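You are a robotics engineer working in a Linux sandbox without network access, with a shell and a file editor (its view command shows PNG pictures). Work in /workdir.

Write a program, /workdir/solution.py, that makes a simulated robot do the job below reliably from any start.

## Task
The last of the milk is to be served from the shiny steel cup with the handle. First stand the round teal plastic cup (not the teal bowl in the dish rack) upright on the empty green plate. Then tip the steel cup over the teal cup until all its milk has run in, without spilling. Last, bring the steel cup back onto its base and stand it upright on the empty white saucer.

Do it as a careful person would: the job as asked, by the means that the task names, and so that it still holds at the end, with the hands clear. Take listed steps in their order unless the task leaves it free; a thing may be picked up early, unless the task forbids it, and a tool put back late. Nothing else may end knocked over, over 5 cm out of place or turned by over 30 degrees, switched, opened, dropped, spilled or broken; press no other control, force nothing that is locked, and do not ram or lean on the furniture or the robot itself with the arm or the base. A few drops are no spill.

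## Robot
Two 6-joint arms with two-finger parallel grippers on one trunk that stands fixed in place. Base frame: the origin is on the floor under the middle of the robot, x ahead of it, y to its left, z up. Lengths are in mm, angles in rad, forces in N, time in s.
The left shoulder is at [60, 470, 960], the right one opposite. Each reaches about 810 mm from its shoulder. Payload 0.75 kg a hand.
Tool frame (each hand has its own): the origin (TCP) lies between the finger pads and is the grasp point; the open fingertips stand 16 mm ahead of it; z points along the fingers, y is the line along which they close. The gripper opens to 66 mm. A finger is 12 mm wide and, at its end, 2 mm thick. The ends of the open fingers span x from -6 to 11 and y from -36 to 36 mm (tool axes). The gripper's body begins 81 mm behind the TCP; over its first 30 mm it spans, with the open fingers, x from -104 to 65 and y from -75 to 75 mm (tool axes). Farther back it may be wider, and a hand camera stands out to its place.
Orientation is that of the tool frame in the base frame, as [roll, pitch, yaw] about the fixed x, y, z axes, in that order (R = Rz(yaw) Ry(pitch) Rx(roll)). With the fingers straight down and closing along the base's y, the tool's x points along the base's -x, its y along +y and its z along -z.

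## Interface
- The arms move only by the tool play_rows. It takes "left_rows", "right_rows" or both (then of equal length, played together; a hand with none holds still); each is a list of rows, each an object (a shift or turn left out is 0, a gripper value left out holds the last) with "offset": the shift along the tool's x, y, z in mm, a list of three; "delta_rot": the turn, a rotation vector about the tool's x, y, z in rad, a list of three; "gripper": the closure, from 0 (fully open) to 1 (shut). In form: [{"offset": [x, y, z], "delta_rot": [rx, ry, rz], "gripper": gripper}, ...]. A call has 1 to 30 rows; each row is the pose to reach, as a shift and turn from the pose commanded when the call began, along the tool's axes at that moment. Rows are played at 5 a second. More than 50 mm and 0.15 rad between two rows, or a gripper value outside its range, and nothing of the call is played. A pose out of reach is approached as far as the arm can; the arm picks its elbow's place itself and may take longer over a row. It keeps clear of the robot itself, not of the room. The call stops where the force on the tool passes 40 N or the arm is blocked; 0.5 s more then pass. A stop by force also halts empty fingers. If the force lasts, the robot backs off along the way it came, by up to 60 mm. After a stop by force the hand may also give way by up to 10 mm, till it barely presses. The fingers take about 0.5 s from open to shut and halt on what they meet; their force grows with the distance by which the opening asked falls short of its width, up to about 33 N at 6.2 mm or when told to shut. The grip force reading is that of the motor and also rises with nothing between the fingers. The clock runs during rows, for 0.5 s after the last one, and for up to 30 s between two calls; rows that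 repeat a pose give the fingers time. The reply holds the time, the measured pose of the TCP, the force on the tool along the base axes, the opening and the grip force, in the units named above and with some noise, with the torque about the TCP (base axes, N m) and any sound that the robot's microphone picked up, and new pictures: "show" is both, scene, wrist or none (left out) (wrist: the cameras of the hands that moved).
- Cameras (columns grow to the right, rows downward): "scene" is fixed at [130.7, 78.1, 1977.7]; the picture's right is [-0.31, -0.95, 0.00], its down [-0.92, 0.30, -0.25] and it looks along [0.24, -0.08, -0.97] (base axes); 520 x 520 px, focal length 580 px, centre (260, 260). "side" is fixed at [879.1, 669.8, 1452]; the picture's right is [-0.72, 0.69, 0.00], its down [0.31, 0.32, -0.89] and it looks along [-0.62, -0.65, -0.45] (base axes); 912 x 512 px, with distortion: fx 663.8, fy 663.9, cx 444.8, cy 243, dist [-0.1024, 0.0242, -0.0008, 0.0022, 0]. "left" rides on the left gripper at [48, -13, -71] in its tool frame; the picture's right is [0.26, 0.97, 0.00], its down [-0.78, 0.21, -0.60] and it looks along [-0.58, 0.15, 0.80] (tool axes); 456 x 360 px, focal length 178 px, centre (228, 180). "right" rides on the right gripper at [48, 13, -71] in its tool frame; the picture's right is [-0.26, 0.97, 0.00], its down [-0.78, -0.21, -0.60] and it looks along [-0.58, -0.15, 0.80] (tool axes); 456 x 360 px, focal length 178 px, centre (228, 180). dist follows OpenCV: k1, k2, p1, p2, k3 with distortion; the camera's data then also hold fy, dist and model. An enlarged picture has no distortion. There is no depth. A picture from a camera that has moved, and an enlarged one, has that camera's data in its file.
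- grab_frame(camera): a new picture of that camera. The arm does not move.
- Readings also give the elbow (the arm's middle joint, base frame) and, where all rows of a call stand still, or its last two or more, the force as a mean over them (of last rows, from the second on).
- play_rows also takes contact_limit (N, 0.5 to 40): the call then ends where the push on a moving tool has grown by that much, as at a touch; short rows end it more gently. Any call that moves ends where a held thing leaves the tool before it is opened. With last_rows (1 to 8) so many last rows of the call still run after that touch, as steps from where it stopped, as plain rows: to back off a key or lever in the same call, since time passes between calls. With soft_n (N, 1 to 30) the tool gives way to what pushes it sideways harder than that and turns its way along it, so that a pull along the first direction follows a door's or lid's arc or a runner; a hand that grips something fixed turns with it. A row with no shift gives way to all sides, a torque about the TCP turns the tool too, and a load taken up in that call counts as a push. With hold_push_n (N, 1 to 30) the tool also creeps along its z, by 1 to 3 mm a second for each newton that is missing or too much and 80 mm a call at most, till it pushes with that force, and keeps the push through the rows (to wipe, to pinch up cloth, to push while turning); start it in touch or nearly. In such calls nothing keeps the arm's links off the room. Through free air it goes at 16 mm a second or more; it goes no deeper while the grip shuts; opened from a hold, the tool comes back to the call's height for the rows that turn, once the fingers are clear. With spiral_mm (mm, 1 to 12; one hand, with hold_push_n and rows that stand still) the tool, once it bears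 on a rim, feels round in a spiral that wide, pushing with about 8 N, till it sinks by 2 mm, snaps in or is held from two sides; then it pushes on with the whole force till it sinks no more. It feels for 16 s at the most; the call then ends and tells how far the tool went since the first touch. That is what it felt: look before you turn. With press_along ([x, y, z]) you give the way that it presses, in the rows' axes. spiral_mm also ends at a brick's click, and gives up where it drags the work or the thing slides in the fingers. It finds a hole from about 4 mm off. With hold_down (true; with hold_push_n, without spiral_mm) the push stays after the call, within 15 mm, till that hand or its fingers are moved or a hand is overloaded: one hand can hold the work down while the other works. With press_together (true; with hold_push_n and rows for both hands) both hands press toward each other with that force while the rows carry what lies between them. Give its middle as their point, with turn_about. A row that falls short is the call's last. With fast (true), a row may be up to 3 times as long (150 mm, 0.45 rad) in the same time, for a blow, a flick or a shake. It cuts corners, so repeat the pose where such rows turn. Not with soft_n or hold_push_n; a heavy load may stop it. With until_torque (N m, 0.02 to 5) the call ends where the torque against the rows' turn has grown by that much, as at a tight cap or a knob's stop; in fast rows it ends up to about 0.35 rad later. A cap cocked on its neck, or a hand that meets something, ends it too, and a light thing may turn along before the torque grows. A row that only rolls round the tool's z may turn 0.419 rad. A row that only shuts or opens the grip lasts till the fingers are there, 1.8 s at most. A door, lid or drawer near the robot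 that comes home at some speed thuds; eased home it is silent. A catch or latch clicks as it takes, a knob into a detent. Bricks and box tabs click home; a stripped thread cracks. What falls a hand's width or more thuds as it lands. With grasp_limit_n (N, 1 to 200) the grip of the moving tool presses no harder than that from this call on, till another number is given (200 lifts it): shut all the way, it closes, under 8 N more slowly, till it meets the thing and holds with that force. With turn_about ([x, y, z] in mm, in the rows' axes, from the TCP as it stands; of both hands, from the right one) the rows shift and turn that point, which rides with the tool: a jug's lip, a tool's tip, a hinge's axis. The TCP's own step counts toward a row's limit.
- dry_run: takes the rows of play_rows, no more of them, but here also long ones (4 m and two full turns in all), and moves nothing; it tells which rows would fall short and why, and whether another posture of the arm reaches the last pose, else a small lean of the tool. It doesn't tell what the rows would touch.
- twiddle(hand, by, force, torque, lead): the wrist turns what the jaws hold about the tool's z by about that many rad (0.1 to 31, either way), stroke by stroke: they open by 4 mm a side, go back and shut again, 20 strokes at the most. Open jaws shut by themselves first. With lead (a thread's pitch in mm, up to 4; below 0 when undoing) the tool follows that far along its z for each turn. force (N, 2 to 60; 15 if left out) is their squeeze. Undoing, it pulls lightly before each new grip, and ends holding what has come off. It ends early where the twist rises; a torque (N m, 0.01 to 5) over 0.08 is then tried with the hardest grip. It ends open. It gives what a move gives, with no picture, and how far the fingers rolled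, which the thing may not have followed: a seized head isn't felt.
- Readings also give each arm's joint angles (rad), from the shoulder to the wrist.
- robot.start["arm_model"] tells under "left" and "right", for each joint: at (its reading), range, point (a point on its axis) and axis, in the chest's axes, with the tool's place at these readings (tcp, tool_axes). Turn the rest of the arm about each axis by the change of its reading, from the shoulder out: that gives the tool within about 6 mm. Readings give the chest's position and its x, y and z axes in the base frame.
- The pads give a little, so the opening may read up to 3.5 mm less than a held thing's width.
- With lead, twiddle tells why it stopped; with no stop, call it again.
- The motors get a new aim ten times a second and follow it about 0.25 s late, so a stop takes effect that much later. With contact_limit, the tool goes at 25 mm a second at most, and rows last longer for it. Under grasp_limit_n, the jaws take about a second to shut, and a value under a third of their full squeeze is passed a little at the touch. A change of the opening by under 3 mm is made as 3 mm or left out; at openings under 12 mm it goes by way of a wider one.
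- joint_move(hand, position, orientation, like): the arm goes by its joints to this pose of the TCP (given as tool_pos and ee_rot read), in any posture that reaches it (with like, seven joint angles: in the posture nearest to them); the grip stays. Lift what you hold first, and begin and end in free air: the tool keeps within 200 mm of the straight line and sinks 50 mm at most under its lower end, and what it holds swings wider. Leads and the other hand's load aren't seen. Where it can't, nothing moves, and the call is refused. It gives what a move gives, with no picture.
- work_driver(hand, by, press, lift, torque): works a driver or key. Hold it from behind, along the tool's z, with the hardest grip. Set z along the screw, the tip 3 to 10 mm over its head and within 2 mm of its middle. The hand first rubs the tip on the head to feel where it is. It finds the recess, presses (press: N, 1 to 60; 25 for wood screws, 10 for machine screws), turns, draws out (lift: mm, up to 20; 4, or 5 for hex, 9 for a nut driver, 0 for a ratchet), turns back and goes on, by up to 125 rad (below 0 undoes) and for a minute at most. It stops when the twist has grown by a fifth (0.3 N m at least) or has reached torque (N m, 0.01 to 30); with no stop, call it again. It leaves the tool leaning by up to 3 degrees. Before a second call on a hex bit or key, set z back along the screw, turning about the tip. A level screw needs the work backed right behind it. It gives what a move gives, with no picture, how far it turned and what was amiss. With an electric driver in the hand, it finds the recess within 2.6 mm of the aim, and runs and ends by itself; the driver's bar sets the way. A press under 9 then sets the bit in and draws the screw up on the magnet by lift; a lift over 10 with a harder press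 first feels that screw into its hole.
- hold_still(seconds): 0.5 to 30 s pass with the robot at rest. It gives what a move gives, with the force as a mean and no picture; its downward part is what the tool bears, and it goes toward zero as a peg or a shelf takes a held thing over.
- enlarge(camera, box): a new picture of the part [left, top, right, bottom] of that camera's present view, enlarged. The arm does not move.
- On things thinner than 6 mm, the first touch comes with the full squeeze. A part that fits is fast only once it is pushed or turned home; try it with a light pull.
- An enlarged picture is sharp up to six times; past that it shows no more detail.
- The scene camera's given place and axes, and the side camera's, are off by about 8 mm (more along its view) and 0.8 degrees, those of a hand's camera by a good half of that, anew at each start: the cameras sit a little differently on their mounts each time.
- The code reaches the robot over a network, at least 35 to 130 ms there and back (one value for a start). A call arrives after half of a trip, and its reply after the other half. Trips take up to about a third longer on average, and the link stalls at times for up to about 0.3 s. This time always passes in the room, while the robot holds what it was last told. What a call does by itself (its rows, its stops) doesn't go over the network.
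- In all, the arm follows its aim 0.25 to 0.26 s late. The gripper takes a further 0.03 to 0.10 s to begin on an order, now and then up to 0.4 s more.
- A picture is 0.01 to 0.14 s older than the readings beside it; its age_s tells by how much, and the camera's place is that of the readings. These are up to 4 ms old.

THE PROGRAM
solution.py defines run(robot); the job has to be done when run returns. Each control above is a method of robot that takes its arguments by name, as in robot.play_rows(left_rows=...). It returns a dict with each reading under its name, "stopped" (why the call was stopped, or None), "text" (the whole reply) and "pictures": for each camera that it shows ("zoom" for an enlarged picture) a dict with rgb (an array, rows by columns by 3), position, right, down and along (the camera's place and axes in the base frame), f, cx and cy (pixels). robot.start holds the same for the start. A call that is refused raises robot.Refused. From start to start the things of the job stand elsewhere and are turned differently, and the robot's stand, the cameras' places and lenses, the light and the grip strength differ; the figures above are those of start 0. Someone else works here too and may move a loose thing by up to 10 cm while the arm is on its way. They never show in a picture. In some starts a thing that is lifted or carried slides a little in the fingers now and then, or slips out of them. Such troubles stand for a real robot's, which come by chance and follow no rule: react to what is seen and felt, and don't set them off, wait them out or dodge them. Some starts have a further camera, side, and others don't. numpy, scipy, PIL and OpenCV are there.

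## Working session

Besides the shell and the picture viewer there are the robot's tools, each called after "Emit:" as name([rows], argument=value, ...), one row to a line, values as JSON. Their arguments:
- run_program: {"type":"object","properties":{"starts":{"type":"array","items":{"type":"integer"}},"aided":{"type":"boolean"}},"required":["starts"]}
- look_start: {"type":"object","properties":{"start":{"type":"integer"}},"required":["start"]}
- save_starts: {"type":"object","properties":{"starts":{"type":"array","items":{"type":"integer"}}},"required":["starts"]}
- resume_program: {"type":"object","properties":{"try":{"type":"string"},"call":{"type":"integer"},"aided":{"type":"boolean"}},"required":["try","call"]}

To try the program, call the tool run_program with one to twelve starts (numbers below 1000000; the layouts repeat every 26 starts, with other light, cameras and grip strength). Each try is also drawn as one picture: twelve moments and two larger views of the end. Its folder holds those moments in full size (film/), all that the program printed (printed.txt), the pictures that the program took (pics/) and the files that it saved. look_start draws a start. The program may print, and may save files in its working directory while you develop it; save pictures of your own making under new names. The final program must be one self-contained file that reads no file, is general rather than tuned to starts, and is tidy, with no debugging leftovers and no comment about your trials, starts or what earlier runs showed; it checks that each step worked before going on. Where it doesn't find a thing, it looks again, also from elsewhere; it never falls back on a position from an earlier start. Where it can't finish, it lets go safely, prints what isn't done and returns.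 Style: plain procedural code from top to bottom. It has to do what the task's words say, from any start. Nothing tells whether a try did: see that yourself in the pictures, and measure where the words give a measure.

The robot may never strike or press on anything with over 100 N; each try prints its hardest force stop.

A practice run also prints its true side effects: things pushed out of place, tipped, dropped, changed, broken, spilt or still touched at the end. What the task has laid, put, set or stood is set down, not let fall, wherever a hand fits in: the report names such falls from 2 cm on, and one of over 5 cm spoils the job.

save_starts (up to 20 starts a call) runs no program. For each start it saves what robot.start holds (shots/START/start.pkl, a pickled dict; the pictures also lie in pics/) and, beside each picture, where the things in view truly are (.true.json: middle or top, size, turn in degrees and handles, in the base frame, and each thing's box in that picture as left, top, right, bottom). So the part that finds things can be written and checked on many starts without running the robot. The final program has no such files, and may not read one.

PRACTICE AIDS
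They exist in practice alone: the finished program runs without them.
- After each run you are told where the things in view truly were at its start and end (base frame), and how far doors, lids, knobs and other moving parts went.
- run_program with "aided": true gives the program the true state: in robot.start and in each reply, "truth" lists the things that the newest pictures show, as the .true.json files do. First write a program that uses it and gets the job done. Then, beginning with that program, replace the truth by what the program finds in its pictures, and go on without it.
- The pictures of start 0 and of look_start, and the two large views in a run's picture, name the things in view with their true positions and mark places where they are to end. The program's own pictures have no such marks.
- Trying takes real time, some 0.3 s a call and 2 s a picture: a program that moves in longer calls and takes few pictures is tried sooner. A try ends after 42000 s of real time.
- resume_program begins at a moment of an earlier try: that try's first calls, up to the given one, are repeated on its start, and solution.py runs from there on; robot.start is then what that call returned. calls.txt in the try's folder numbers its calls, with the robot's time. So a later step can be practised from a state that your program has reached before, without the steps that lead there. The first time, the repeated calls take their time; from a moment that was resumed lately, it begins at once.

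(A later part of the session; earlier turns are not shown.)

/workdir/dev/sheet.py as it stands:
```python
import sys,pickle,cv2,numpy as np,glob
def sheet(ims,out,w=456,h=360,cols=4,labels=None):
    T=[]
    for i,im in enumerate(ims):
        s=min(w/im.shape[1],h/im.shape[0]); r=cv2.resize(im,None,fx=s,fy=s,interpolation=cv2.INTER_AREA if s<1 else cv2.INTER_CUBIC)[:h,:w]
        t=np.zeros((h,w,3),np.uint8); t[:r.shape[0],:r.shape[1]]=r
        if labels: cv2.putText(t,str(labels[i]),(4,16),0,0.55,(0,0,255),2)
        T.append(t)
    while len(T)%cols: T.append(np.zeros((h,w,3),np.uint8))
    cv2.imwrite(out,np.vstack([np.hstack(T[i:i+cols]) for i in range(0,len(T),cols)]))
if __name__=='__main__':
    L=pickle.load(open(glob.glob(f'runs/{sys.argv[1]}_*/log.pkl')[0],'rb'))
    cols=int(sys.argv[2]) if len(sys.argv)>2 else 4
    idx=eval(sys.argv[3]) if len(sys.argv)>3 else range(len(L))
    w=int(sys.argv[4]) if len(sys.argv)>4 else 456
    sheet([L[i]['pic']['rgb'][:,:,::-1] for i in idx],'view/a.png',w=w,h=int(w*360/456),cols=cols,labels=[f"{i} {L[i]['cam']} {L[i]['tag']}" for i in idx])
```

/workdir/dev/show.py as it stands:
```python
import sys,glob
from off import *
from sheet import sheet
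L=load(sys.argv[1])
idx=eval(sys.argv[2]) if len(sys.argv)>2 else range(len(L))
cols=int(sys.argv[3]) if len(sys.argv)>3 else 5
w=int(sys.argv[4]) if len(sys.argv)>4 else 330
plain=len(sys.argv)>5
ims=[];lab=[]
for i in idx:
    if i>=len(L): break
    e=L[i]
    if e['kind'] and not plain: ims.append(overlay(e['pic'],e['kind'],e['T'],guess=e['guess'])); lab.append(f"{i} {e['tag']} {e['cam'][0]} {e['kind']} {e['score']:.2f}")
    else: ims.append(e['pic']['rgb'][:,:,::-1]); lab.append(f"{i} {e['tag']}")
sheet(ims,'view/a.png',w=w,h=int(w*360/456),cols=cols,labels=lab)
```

Emit:
run_program(starts=[44,62,63,66,41,2], aided=true)

```text
start 44: the program ran to its end; ended at 208 s after 142 calls; force stops 0; side effects: none; picture: runs/047_start44/film.png
truly, at the start (base frame, mm): plastic cup middle [597.0, -234.0, 925.0], turned -13.0 degrees; bread plate middle [371.0, -68.0, 911.0], turned -12.0 degrees; milk pot middle [607.0, 130.0, 942.0], turned 41.0 degrees; saucer middle [368.0, 294.0, 911.0], turned 12.0 degrees; wiping cloth middle [564.0, 350.0, 901.0], its own corners [[516.0, 451.0, 901.0], [514.0, 253.0, 901.0], [519.0, 250.0, 903.0], [517.0, 449.0, 904.0]], 53% lying open; strawberry middle [625.0, 514.0, 917.0], turned -91.0 degrees; fruit dish middle [640.0, 510.0, 921.0], turned -90.0 degrees; strawberry middle [657.0, 510.0, 920.0], turned -90.0 degrees; pestle middle [620.0, 680.0, 970.0], turned -90.0 degrees; milk jug middle [657.0, 340.0, 960.0], turned 0.0 degrees
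truly, at the end (base frame, mm): plastic cup middle [371.0, -70.0, 934.0], turned 10.0 degrees; bread plate middle [371.0, -68.0, 911.0], turned -12.0 degrees; milk pot middle [353.0, 293.0, 951.0], turned -15.0 degrees; saucer middle [368.0, 294.0, 911.0], turned 13.0 degrees; wiping cloth middle [564.0, 350.0, 901.0], its own corners [[516.0, 451.0, 901.0], [514.0, 253.0, 901.0], [519.0, 250.0, 903.0], [517.0, 449.0, 904.0]], 53% lying open; strawberry middle [625.0, 514.0, 917.0], turned -91.0 degrees; fruit dish middle [640.0, 510.0, 921.0], turned -90.0 degrees; strawberry middle [657.0, 510.0, 920.0], turned -90.0 degrees; pestle middle [620.0, 680.0, 970.0], turned -90.0 degrees; milk jug middle [657.0, 340.0, 960.0], turned 0.0 degrees
truly, parts that move: blender dial turns from 0 (shut) to 120 (open) degrees: 0 at the start, 0 to 0 on the way, 0 at the end; cutlery unit top drawer slides from 0 (shut) to 576 (open) mm: 0 at the start, 0 to 0 on the way, 0 at the end
Done: the milk is in the teal cup on the green plate, and the steel cup stands on the saucer.

start 62: the program ran to its end; ended at 346 s after 263 calls; force stops 0; side effects: none; picture: runs/047_start62/film.png
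truly, at the start (base frame, mm): plastic cup middle [618.0, -243.0, 925.0], turned -159.0 degrees; bread plate middle [356.0, -194.0, 911.0], turned -153.0 degrees; milk pot middle [453.0, 32.0, 942.0], turned -30.0 degrees; saucer middle [320.0, 210.0, 911.0], turned 97.0 degrees; pestle middle [620.0, 580.0, 970.0], turned -90.0 degrees; strawberry middle [625.0, 414.0, 917.0], turned -91.0 degrees; fruit dish middle [640.0, 410.0, 921.0], turned -90.0 degrees
truly, at the end (base frame, mm): plastic cup middle [359.0, -196.0, 934.0], turned -135.0 degrees; bread plate middle [356.0, -194.0, 911.0], turned -153.0 degrees; milk pot middle [308.0, 219.0, 951.0], turned -42.0 degrees; saucer middle [320.0, 210.0, 911.0], turned 97.0 degrees; pestle middle [620.0, 580.0, 970.0], turned -90.0 degrees; strawberry middle [625.0, 414.0, 917.0], turned -91.0 degrees; fruit dish middle [640.0, 410.0, 921.0], turned -90.0 degrees; wiping cloth middle [564.0, 250.0, 901.0], its own corners [[516.0, 351.0, 901.0], [514.0, 153.0, 901.0], [519.0, 150.0, 903.0], [517.0, 349.0, 904.0]], 53% lying open; strawberry middle [657.0, 410.0, 920.0], turned -90.0 degrees
truly, parts that move: cutlery unit top drawer slides from 0 (shut) to 576 (open) mm: 0 at the start, 0 to 0 on the way, 0 at the end
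Trying again, because the right arm does not reach the teal cup
Trying again, because the right arm does not reach the teal cup
Trying again, because the steel cup has slid in the fingers
Done: the milk is in the teal cup on the green plate, and the steel cup stands on the saucer.

start 63: the program ran to its end; ended at 424 s after 307 calls; force stops 1, the hardest at 40 N; side effects: none; picture: runs/047_start63/film.png
truly, at the start (base frame, mm): plastic cup middle [568.0, -280.0, 925.0], turned 28.0 degrees; bread plate middle [347.0, -73.0, 911.0], turned 88.0 degrees; milk pot middle [615.0, 14.0, 942.0], turned 56.0 degrees; saucer middle [349.0, 195.0, 911.0], turned -6.0 degrees; wiping cloth middle [564.0, 350.0, 901.0], its own corners [[516.0, 451.0, 901.0], [514.0, 253.0, 901.0], [519.0, 250.0, 903.0], [517.0, 449.0, 904.0]], 53% lying open; strawberry middle [625.0, 514.0, 917.0], turned -91.0 degrees; fruit dish middle [640.0, 510.0, 921.0], turned -90.0 degrees; strawberry middle [657.0, 510.0, 920.0], turned -90.0 degrees; pestle middle [620.0, 680.0, 970.0], turned -90.0 degrees; milk jug middle [657.0, 340.0, 960.0], turned 0.0 degrees
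truly, at the end (base frame, mm): plastic cup middle [349.0, -77.0, 934.0], turned 66.0 degrees; bread plate middle [347.0, -73.0, 911.0], turned 88.0 degrees; milk pot middle [335.0, 197.0, 951.0], turned -29.0 degrees; saucer middle [349.0, 195.0, 911.0], turned -6.0 degrees; wiping cloth middle [564.0, 350.0, 901.0], its own corners [[516.0, 451.0, 901.0], [514.0, 253.0, 901.0], [519.0, 250.0, 903.0], [517.0, 449.0, 904.0]], 53% lying open; strawberry middle [625.0, 514.0, 917.0], turned -91.0 degrees; fruit dish middle [640.0, 510.0, 921.0], turned -90.0 degrees; pestle middle [620.0, 680.0, 970.0], turned -90.0 degrees; strawberry middle [657.0, 510.0, 920.0], turned -90.0 degrees; milk jug middle [657.0, 340.0, 960.0], turned 0.0 degrees
Trying again, because the left arm was stopped: stopped in row 4 (left hand): the force on the tool passed its limit at 40 N (the readings are from after the stop); the commanded pose is now the measured one
Done: the milk is in the teal cup on the green plate, and the steel cup stands on the saucer.

start 66: the program ran to its end; ended at 1614 s after 1129 calls; force stops 0; side effects: milk pot tipped; milk pot was dropped, not set down; picture: runs/047_start66/film.png
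truly, at the start (base frame, mm): plastic cup middle [536.0, -124.0, 925.0], turned 157.0 degrees; bread plate middle [351.0, -10.0, 911.0], turned -84.0 degrees; milk pot middle [546.0, 83.0, 942.0], turned -113.0 degrees; saucer middle [341.0, 324.0, 911.0], turned 177.0 degrees; wiping cloth middle [564.0, 450.0, 901.0], its own corners [[516.0, 551.0, 901.0], [514.0, 353.0, 901.0], [519.0, 350.0, 903.0], [517.0, 549.0, 904.0]], 53% lying open; milk jug middle [657.0, 440.0, 960.0], turned 0.0 degrees; strawberry middle [625.0, 614.0, 917.0], turned -91.0 degrees; fruit dish middle [640.0, 610.0, 921.0], turned -90.0 degrees
truly, at the end (base frame, mm): plastic cup middle [350.0, -10.0, 934.0], turned -172.0 degrees; bread plate middle [351.0, -10.0, 911.0], turned -84.0 degrees; milk pot middle [567.0, 418.0, 933.0], turned -131.0 degrees; saucer middle [341.0, 324.0, 911.0], turned 177.0 degrees; wiping cloth middle [556.0, 449.0, 901.0], its own corners [[511.0, 552.0, 901.0], [503.0, 353.0, 901.0], [508.0, 351.0, 903.0], [512.0, 549.0, 903.0]], 53% lying open; milk jug middle [659.0, 438.0, 960.0], turned 2.0 degrees; strawberry middle [625.0, 614.0, 917.0], turned -91.0 degrees; fruit dish middle [640.0, 610.0, 921.0], turned -90.0 degrees
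Trying again, because the steel cup has slid in the fingers
Trying again, because the steel cup is not to be seen standing on the counter
Trying again, because the steel cup is not to be seen standing on the counter
Trying again, because the steel cup is not to be seen standing on the counter
Trying again, because the steel cup is not where it was
Trying again, because the steel cup is not where it was
Trying again, because the steel cup is not where it was
Trying again, because the steel cup is not where it was
Trying again, because the steel cup is not where it was
Trying again, because the steel cup is not where it was
Trying again, because the steel cup is not to be seen standing on the counter
Trying again, because the steel cup is not where it was
Trying again, because the steel cup is not where it was
Trying again, because the steel cup is not where it was
Trying again, because the steel cup is not where it was
Trying again, because the steel cup is not where it was
Trying again, because the steel cup is not to be seen standing on the counter
Trying again, because the steel cup is not where it was
Trying again, because the steel cup is not to be seen standing on the counter
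Not done: the steel cup does not stand on the saucer

start 41: the program ran to its end; ended at 200 s after 139 calls; force stops 0; side effects: none; picture: runs/047_start41/film.png
truly, at the start (base frame, mm): plastic cup middle [615.0, -86.0, 925.0], turned 89.0 degrees; bread plate middle [343.0, -60.0, 911.0], turned -5.0 degrees; milk pot middle [533.0, 119.0, 942.0], turned -3.0 degrees; saucer middle [323.0, 237.0, 911.0], turned -94.0 degrees; wiping cloth middle [564.0, 350.0, 901.0], its own corners [[516.0, 451.0, 901.0], [514.0, 253.0, 901.0], [519.0, 250.0, 903.0], [517.0, 449.0, 904.0]], 53% lying open; strawberry middle [625.0, 514.0, 917.0], turned -91.0 degrees; fruit dish middle [640.0, 510.0, 921.0], turned -90.0 degrees; strawberry middle [657.0, 510.0, 920.0], turned -90.0 degrees; pestle middle [620.0, 680.0, 970.0], turned -90.0 degrees; milk jug middle [657.0, 340.0, 960.0], turned 0.0 degrees
truly, at the end (base frame, mm): plastic cup middle [345.0, -60.0, 934.0], turned 122.0 degrees; bread plate middle [343.0, -60.0, 911.0], turned -5.0 degrees; milk pot middle [313.0, 241.0, 951.0], turned -34.0 degrees; saucer middle [323.0, 237.0, 911.0], turned -94.0 degrees; wiping cloth middle [564.0, 350.0, 901.0], its own corners [[516.0, 451.0, 901.0], [514.0, 253.0, 901.0], [519.0, 250.0, 903.0], [517.0, 449.0, 904.0]], 53% lying open; strawberry middle [625.0, 514.0, 917.0], turned -91.0 degrees; fruit dish middle [640.0, 510.0, 921.0], turned -90.0 degrees; strawberry middle [657.0, 510.0, 920.0], turned -90.0 degrees; pestle middle [620.0, 680.0, 970.0], turned -90.0 degrees; milk jug middle [657.0, 340.0, 960.0], turned 0.0 degrees
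Done: the milk is in the teal cup on the green plate, and the steel cup stands on the saucer.

start 2: the program ran to its end; ended at 333 s after 234 calls; force stops 0; side effects: none; picture: runs/047_start2/film.png
truly, at the start (base frame, mm): plastic cup middle [613.0, -105.0, 925.0], turned 4.0 degrees; bread plate middle [434.0, -158.0, 911.0], turned 86.0 degrees; milk pot middle [582.0, 72.0, 942.0], turned 153.0 degrees; saucer middle [335.0, 157.0, 911.0], turned -21.0 degrees; wiping cloth middle [564.0, 350.0, 901.0], its own corners [[516.0, 451.0, 901.0], [514.0, 253.0, 901.0], [519.0, 250.0, 903.0], [517.0, 449.0, 904.0]], 53% lying open; strawberry middle [625.0, 514.0, 917.0], turned -91.0 degrees; fruit dish middle [640.0, 510.0, 921.0], turned -90.0 degrees; strawberry middle [657.0, 510.0, 920.0], turned -90.0 degrees; pestle middle [620.0, 680.0, 970.0], turned -90.0 degrees; milk jug middle [657.0, 340.0, 960.0], turned 0.0 degrees
truly, at the end (base frame, mm): plastic cup middle [438.0, -155.0, 934.0], turned 11.0 degrees; bread plate middle [434.0, -158.0, 911.0], turned 86.0 degrees; milk pot middle [346.0, 143.0, 951.0], turned 124.0 degrees; saucer middle [335.0, 157.0, 911.0], turned -22.0 degrees; wiping cloth middle [564.0, 350.0, 901.0], its own corners [[516.0, 451.0, 901.0], [514.0, 253.0, 901.0], [519.0, 250.0, 903.0], [517.0, 449.0, 904.0]], 53% lying open; strawberry middle [625.0, 514.0, 917.0], turned -91.0 degrees; fruit dish middle [640.0, 510.0, 921.0], turned -90.0 degrees; strawberry middle [657.0, 510.0, 920.0], turned -90.0 degrees; pestle middle [620.0, 680.0, 970.0], turned -90.0 degrees; milk jug middle [657.0, 340.0, 960.0], turned 0.0 degrees
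Trying again, because the steel cup has slid in the fingers
Done: the milk is in the teal cup on the green plate, and the steel cup stands on the saucer.
```

```bash
cd /workdir; export OMP_NUM_THREADS=1 PYTHONPATH=$PYTHONPATH:dev; for s in 44 62 63 66 41 2; do echo "== $s"; grep "shut\|weak\|PRINT\|-> opening\|!!" runs/047_start$s/out.txt | head -24 | sed 's/  */ /g' | cut -c1-110; done; cut -c1-170 runs/047_start66/out.txt | sed 's/  */ /g' | grep -v "guide $\|overlook $\|still_there" | awk '/take left pot/{f=1} f' | head -70
```

```text
== 44
[ 42.8 c34] shut 5.8
[ 42.8 c36] -> opening 5.8 level 5.3 grasp off [ 0.9 -1.2 2.6]
[ 104.3 c76] shut 5.0
[ 104.3 c78] -> opening 5.0 level 1.0 grasp off [1.3 0.6 0. ]
[ 205.5 c142] PRINT Done: the milk is in the teal cup on the green plate, and the steel cup stands on the sauc
== 62
[ 40.8 c31] shut 3.1
[ 40.8 c33] -> opening 3.1 level 0.2 grasp off [ 2.2 -0.9 3.1]
[ 108.2 c81] shut 5.3
[ 108.2 c83] -> opening 5.3 level -4.2 grasp off [1.9 1. 0.7]
[ 108.2 c83] PRINT Trying again, because the right arm does not reach the teal cup
[ 109.3 c84] shut 5.3
[ 145.5 c110] shut 5.6
[ 145.5 c112] -> opening 5.6 level -2.8 grasp off [0.7 1.6 0.7]
[ 145.5 c112] PRINT Trying again, because the right arm does not reach the teal cup
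[ 146.6 c113] shut 5.6
[ 181.8 c140] shut 5.6
[ 181.8 c142] -> opening 5.6 level -1.7 grasp off [-0.1 1.1 1.2]
[ 235.0 c174] PRINT Trying again, because the steel cup has slid in the fingers
[ 236.0 c175] shut 4.2
[ 300.8 c226] shut 4.5
[ 304.1 c229] shut 5.6
[ 304.1 c231] -> opening 5.6 level 0.8 grasp off [ 0.4 0.4 -5.3]
[ 343.9 c263] PRINT Done: the milk is in the teal cup on the green plate, and the steel cup stands on the sauc
== 63
[ 41.3 c32] shut 5.2
[ 41.3 c34] -> opening 5.2 level 1.7 grasp off [ 0.3 -0.5 1.9]
[ 96.8 c69] !! stopped in row 4 (left hand): the force on the tool passed its limit at 40 N (the readings are 
[ 96.8 c69] PRINT Trying again, because the left arm was stopped: stopped in row 4 (left hand): the force on t
[ 124.5 c86] shut 7.0
[ 124.5 c88] -> opening 7.0 level 3.5 grasp off [-1.5 2.2 -0.7]
[ 161.3 c114] shut 6.6
[ 161.3 c116] -> opening 6.6 level 1.6 grasp off [-1.3 2.9 -0.3]
[ 201.9 c147] shut 4.2
[ 201.9 c149] -> opening 4.2 level 1.6 grasp off [-3. 2.9 -2.7]
[ 240.3 c178] shut 5.9
[ 240.3 c180] -> opening 5.9 level 1.6 grasp off [1.1 1.3 0.9]
[ 283.1 c209] shut 5.6
[ 283.1 c211] -> opening 5.6 level -0.2 grasp off [ 0.6 -0.8 0.6]
[ 322.4 c241] shut 5.6
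[ 322.4 c243] -> opening 5.6 level 3.9 grasp off [-0.2 -0.1 1.2]
[ 421.9 c307] PRINT Done: the milk is in the teal cup on the green plate, and the steel cup stands on the sauc
== 66
[ 41.8 c31] shut 4.0
[ 41.8 c33] -> opening 4.0 level 7.1 grasp off [1.2 1.4 3.7]
[ 109.2 c79] shut 5.0
[ 109.2 c81] -> opening 5.0 level 3.9 grasp off [1.1 0.3 0.8]
[ 164.8 c115] PRINT Trying again, because the steel cup has slid in the fingers
[ 165.8 c116] shut 2.9
[ 287.4 c207] PRINT Trying again, because the steel cup is not to be seen standing on the counter
[ 366.4 c265] PRINT Trying again, because the steel cup is not to be seen standing on the counter
[ 444.2 c317] PRINT Trying again, because the steel cup is not to be seen standing on the counter
[ 526.9 c375] PRINT Trying again, because the steel cup is not where it was
[ 611.7 c435] PRINT Trying again, because the steel cup is not where it was
[ 692.8 c488] PRINT Trying again, because the steel cup is not where it was
[ 714.5 c508] PRINT Trying again, because the steel cup is not where it was
[ 794.2 c567] PRINT Trying again, because the steel cup is not where it was
[ 875.0 c620] PRINT Trying again, because the steel cup is not where it was
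[ 956.8 c678] PRINT Trying again, because the steel cup is not to be seen standing on the counter
[1034.4 c735] PRINT Trying again, because the steel cup is not where it was
[1117.5 c788] PRINT Trying again, because the steel cup is not where it was
[1202.0 c847] PRINT Trying again, because the steel cup is not where it was
[1286.8 c906] PRINT Trying again, because the steel cup is not where it was
[1367.5 c959] PRINT Trying again, because the steel cup is not where it was
[1449.8 c1018] PRINT Trying again, because the steel cup is not to be seen standing on the counter
[1531.8 c1076] PRINT Trying again, because the steel cup is not where it was
[1614.3 c1129] PRINT Trying again, because the steel cup is not to be seen standing on the counter
== 41
[ 41.8 c33] shut 4.4
[ 41.8 c35] -> opening 4.4 level -0.4 grasp off [3.7 0.9 4. ]
[ 100.8 c73] shut 5.2
[ 100.8 c75] -> opening 5.2 level -3.7 grasp off [-0.1 -2.4 0.1]
[ 197.7 c139] PRINT Done: the milk is in the teal cup on the green plate, and the steel cup stands on the sauc
== 2
[ 44.8 c34] shut 3.2
[ 44.8 c36] -> opening 3.2 level 3.1 grasp off [3.2 2.3 2.4]
[ 102.8 c75] shut 4.5
[ 102.8 c77] -> opening 4.5 level 0.8 grasp off [-2.7 -1.6 -3.1]
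[ 148.3 c107] shut 5.1
[ 148.3 c109] -> opening 5.1 level -9.9 grasp off [-1.9 -1.6 1.6]
[ 221.9 c151] PRINT Trying again, because the steel cup has slid in the fingers
[ 222.9 c152] shut 3.5
[ 284.7 c201] shut 5.1
[ 284.7 c203] -> opening 5.1 level -8.6 grasp off [ 0.5 -2.4 1.6]
[ 330.8 c234] PRINT Done: the milk is in the teal cup on the green plate, and the steel cup stands on the sauc
[ 81.9 c64] take left pot side=1 q=[-37.1 25.3 98.9 155.2 16.5 -78.2]
[ 89.4 c66] #25 closer_look left pot 0.69 [540. 71.6 889.5] yaw 67 lean [1.9 2.6] moved [ -0.6 -0.2 -10.5] true [539. 66.4] foot 900.0 yaw 67 tilt 0
[ 97.7 c69] #26 closer_look left pot 0.63 [551.1 62.7 905.3] yaw 68 lean [-0.3 -2.4] moved [11.1 -8.9 15.8] true [539. 66.4] foot 900.0 yaw 67 tilt 0
[ 99.8 c71] #27 closer_look left pot 0.67 [549.1 64.3 905. ] yaw 69 lean [ 0.1 -0.1] moved [-2. 1.6 -0.2] true [539. 66.4] foot 900.0 yaw 67 tilt 0
[ 103.3 c74] #28 closer_look left pot 0.65 [551.7 61.8 904.2] yaw 69 lean [-0.5 -0.4] moved [ 2.6 -2.4 -0.8] true [539. 66.4] foot 900.0 yaw 67 tilt 0
[ 104.5 c76] #29 closer_look left pot 0.62 [551.2 61.5 904.3] yaw 69 lean [-0.6 -0.2] moved [-0.5 -0.4 0.1] true [539. 66.4] foot 900.0 yaw 67 tilt 0
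[ 109.2 c79] shut 5.0
[ 109.2 c80] #30 peek taken true [541. 65.4] foot 899.0 yaw 67 tilt 1 | held [550.9 62.2 903.9] yaw 69 lean [-0. -0.]
[ 109.2 c81] -> opening 5.0 level 3.9 grasp off [1.1 0.3 0.8]
[ 109.2 c81] pour 
[ 109.2 c81] carry [ 362.7 16.8 1002.9] yaw 69 lean [0. 0.]
[ 118.0 c85] #32 peek carried true [353.3 17.6] foot 997.0 yaw 75 tilt 7 | held [ 362. 15.9 1006. ] yaw 70 lean [-0. -0.7]
[ 118.0 c85] -> [ 362. 15.9 1006. ] yaw 70 lean [-0. -0.7] opening 4.7
[ 118.0 c85] post_watch 
[ 122.2 c86] -> right [ 408.1 -154.9 1110.9] q=[ 23.5 19.9 66.2 49.2 96.3 -89.3]
[ 122.2 c87] #33 guide right pot 0.75 [ 351.9 26.5 1001.4] yaw 74 lean [2. 4.6] moved [-9.6 9.7 -0.8] true [353.3 18.6] foot 997.0 yaw 75 tilt 7
[ 122.2 c88] #34 guide right cup 0.83 [351.7 -8.6 908.1] yaw 20 lean [0.1 1.3] moved [-2.8 -3.8 -1.9] true [350. -10.] foot 909.0 yaw -172 tilt 0
[ 122.2 c88] -> place [362.8 -18.3 912.9] held [ 360.8 17.2 1006. ] yaw 74 lean [1.9 3.3]
[ 122.2 c88] tip to (42, 24)
[ 127.9 c90] #35 guide right pot 0.73 [ 391.6 54.6 1018.8] yaw 64 lean [ 38.3 -19.5] moved [ 3.7 -0.8 7. ] true [381. 35.] foot 990.0 yaw 67 tilt 43
[ 127.9 c91] -> place [363.4 -18.1 906.6] held [ 400.2 47.5 1017.5] yaw 64 lean [ 38.3 -20.6]
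[ 130.9 c93] tip to (56, 12)
[ 133.6 c95] #37 guide right pot 0.73 [ 395.6 59.4 1000.2] yaw 58 lean [ 46.3 -27.8] moved [ 1.1 -2.4 -0.9] true [381. 32.] foot 969.0 yaw 62 tilt 55
[ 133.6 c96] -> place [363.5 -20.2 907.6] held [404.7 50.3 999.8] yaw 59 lean [ 46.4 -28.8]
[ 135.4 c97] tip to (66, 8)
[ 137.4 c99] #39 guide right pot 0.66 [ 402.3 55.5 1003.3] yaw 58 lean [ 54.5 -36.7] moved [ 0. -3.3 1.7] true [383. 23.] foot 967.0 yaw 58 tilt 66
[ 137.4 c100] -> place [366.3 -19.9 907.3] held [ 414. 47. 1002.5] yaw 59 lean [ 54.7 -37.6]
[ 139.1 c101] tip to (86, 7)
[ 142.3 c103] #41 guide right pot 0.55 [ 407.4 49.7 1005.8] yaw 46 lean [ 65.3 -57.3] moved [ 1.2 -2.1 0.7] true [379. 10.] foot 966.0 yaw 32 tilt 85
[ 142.3 c104] -> place [367.1 -17.9 910. ] held [ 420.1 42.2 1008.2] yaw 47 lean [ 65.9 -57.9]
[ 142.3 c104] tip to (102, 8)
[ 145.8 c106] #43 guide right pot 0.53 [ 401.7 37. 1012.1] yaw 45 lean [ 70.3 -69.6] moved [-2.1 -5.2 -1.8] true [369. 1.] foot 959.0 yaw -121 tilt 98
[ 145.8 c107] -> place [369.7 -16.2 909.9] held [ 416.7 31.3 1014.2] yaw 47 lean [ 71.1 -70. ]
[ 145.8 c107] tip to (121, 18)
[ 149.8 c109] #45 guide right pot 0.56 [ 393.6 25.1 1043.5] yaw 41 lean [ 80.7 -87.1] moved [-0.2 0.3 -1.8] true [359. -12.] foot 967.0 yaw -133 tilt 120
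[ 149.8 c110] -> place [367.7 -15.9 910.1] held [ 406. 19.5 1045.9] yaw 43 lean [ 82.1 -87. ]
[ 156.0 c112] tip to (np.float64(120.99156022323486), 30)
[ 157.4 c113] tip to (0, 50)
[ 164.8 c115] PRINT Trying again, because the steel cup has slid in the fingers
[ 164.8 c115] clear_hands 
[ 165.8 c116] shut 2.9
[ 169.7 c117] carry [540.6 71.8 965.9] yaw 90 lean [0. 0.]
[ 177.9 c121] #47 peek carried true [519.4 73.1] foot 963.0 yaw 85 tilt 3 | held [538.9 70.2 965.4] yaw 90 lean [-0.1 -0. ]
[ 177.9 c121] -> [538.9 70.2 965.4] yaw 90 lean [-0.1 -0. ] opening 2.9
[ 177.9 c121] put_down [540.6 71.8 903.9] yaw 90 lean [0. 0.]
[ 196.1 c144] #48 peek letgo true [522.7 76. ] foot 899.0 yaw 86 tilt 2 | held [543.8 71.1 903.3] yaw 90 lean [-1.2 -0.8]
[ 196.1 c144] let_go [543.8 71.1 903.3] yaw 90 lean [-1.2 -0.8]
[ 202.4 c148] #49 peek put | held 
[ 207.8 c150] #50 find scene plate 0.98 [353.7 -2.8 893.2] yaw 0 lean [ 0.1 -0.2] moved [ 1.1 1.8 -6.8] true [351. -10.] foot 900.0 yaw -84 tilt 0
[ 207.8 c151] #51 find scene saucer 0.92 [345.4 330.8 898.9] yaw 0 lean [-0. 0.] moved [ 0.5 2.8 -1.1] true [341. 324.] foot 900.0 yaw 177 tilt 0
[ 207.8 c152] #52 find scene cup 0.74 [348.6 -11.4 946.3] yaw 86 lean [-0.1 -0.1] moved [-5.9 -6.6 36.3] true [350. -10.] foot 909.0 yaw -172 tilt 0
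[ 207.8 c153] #53 find scene pot 0.12 [560.9 58.4 922.5] yaw 90 lean [ 0.1 -0. ] moved [ 17.1 -12.8 22.5] true [567. 418.] foot 868.0 yaw 49 tilt 86
[ 207.8 c155] #54 search scene pot 0.00 [349.7 -7.5 894.9] yaw 0 lean [-0. -0.4] moved [-2.3 2.5 -5.1] true [567. 418.] foot 868.0 yaw 49 tilt 86
[ 207.8 c156] #55 search scene pot 0.00 [867.7 460.1 894. ] yaw 0 lean [ 0.1 -0.3] moved [-4.3 4.2 -6. ] true [567. 418.] foot 868.0 yaw 49 tilt 86
[ 207.8 c157] #56 search scene pot 0.14 [550.7 396.8 901.7] yaw -0 lean [ 0.1 -0.8] moved [2.1 0.1 1.7] true [567. 418.] foot 868.0 yaw 49 tilt 86
[ 207.8 c158] #57 search scene pot 0.30 [548.3 345.5 902.5] yaw 121 lean [-0.8 0.9] moved [-0.4 -2.8 2.5] true [567. 418.] foot 868.0 yaw 49 tilt 86
[ 216.7 c161] #58 search left pot 0.17 [ 654.8 -122. 915.3] yaw -0 lean [0.1 2.2] moved [10.3 -5.4 -6.7] true [567. 418.] foot 868.0 yaw 49 tilt 86
[ 216.7 c162] #59 search left pot 0.00 [ 679.1 -145.3 900.4] yaw -0 lean [-0.5 -1. ] moved [ 1.2 -6.5 0.4] true [567. 418.] foot 868.0 yaw 49 tilt 86
[ 216.7 c163] #60 search left pot 0.20 [754.1 -33.7 906.3] yaw 0 lean [0.3 1.6] moved [ 11.7 11.8 -15.7] true [567. 418.] foot 868.0 yaw 49 tilt 86
[ 216.7 c164] #61 search left pot 0.33 [750.2 41. 914.8] yaw -75 lean [-0.7 1.3] moved [16.8 15. -7.2] true [567. 418.] foot 868.0 yaw 49 tilt 86
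[ 227.6 c168] #62 search left pot 0.38 [794.9 103.4 893.6] yaw -84 lean [3.3 4.8] moved [18.3 11.6 -6.4] true [567. 418.] foot 868.0 yaw 49 tilt 86
[ 227.6 c169] #63 search left pot 0.19 [770. -25.3 899.8] yaw 1 lean [2.6 3.5] moved [11.3 22.1 -0.2] true [567. 418.] foot 868.0 yaw 49 tilt 86
[ 227.6 c170] #64 search left pot 0.30 [792.8 38.1 889.7] yaw 75 lean [0.9 2.1] moved [ 19.1 -8.7 -10.3] true [567. 418.] foot 868.0 yaw 49 tilt 86
[ 227.6 c171] #65 search left pot 0.14 [559.9 73.2 907.2] yaw 1 lean [1.7 2.2] moved [ 5.9 -2.8 -14.8] true [567. 418.] foot 868.0 yaw 49 tilt 86
[ 238.5 c175] #66 search right pot 0.36 [804.2 7.9 923.1] yaw -78 lean [1.1 1.5] moved [-1.3 2.4 1.1] true [567. 418.] foot 868.0 yaw 49 tilt 86
[ 238.5 c176] #67 search right pot 0.37 [ 793.7 -102.4 920.8] yaw 68 lean [2.2 0.4] moved [ 4.8 4.6 -1.2] true [567. 418.] foot 868.0 yaw 49 tilt 86
[ 238.5 c177] #68 search right pot 0.18 [ 651.8 -296.3 876.4] yaw 0 lean [-0.1 -0. ] moved [ 1.8 -0.3 -1.6] true [567. 418.] foot 868.0 yaw 49 tilt 86
[ 238.5 c178] #69 search right pot 0.21 [489.4 -0.8 886.4] yaw 0 lean [ 1.1 -0.5] moved [ 3.4 -4.8 8.4] true [567. 418.] foot 868.0 yaw 49 tilt 86
[ 249.1 c182] #70 search left pot 0.29 [308.5 94.1 922.8] yaw 8 lean [-2.1 -2.2] moved [ 4.5 -7.9 22.8] true [567. 418.] foot 868.0 yaw 49 tilt 86
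[ 249.1 c183] #71 search left pot 0.00 [469.9 377.7 855.4] yaw 1 lean [1.6 2.5] moved [ 15.9 5.7 -22.6] true [567. 418.] foot 868.0 yaw 49 tilt 86
```

```bash
cd /workdir; export OMP_NUM_THREADS=1 PYTHONPATH=$PYTHONPATH:dev; python3 dev/show.py 047_start66 "[28,30,31,32,45,47,48,49]" 4 450; sed -n 116,150p runs/047_start66/calls.txt | tr '\n' ';' | cut -c1-900; ls runs/047_start66/film
```

```text
116 165.8 s play_rows;117 169.7 s play_rows;118 172.0 s play_rows;119 177.1 s play_rows;120 177.9 s play_rows;121 177.9 s enlarge;122 179.2 s play_rows;123 180.0 s play_rows;124 180.8 s play_rows;125 181.6 s play_rows;126 182.4 s play_rows;127 183.2 s play_rows;128 184.0 s play_rows;129 184.8 s play_rows;130 185.6 s play_rows;131 186.4 s play_rows;132 187.2 s play_rows;133 188.1 s play_rows;134 188.9 s play_rows;135 189.7 s play_rows;136 190.5 s play_rows;137 191.3 s play_rows;138 192.1 s play_rows;139 192.9 s play_rows;140 193.7 s play_rows;141 194.5 s play_rows;142 195.3 s play_rows;143 196.1 s play_rows;144 196.2 s enlarge;145 198.2 s play_rows;146 201.2 s play_rows;147 202.4 s play_rows;148 202.5 s enlarge;149 207.8 s play_rows;150 207.9 s enlarge;
00_0s.png
01_53s.png
02_102s.png
03_209s.png
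04_386s.png
05_563s.png
06_698s.png
07_882s.png
08_1125s.png
09_1375s.png
10_1452s.png
11_1614s.png
```

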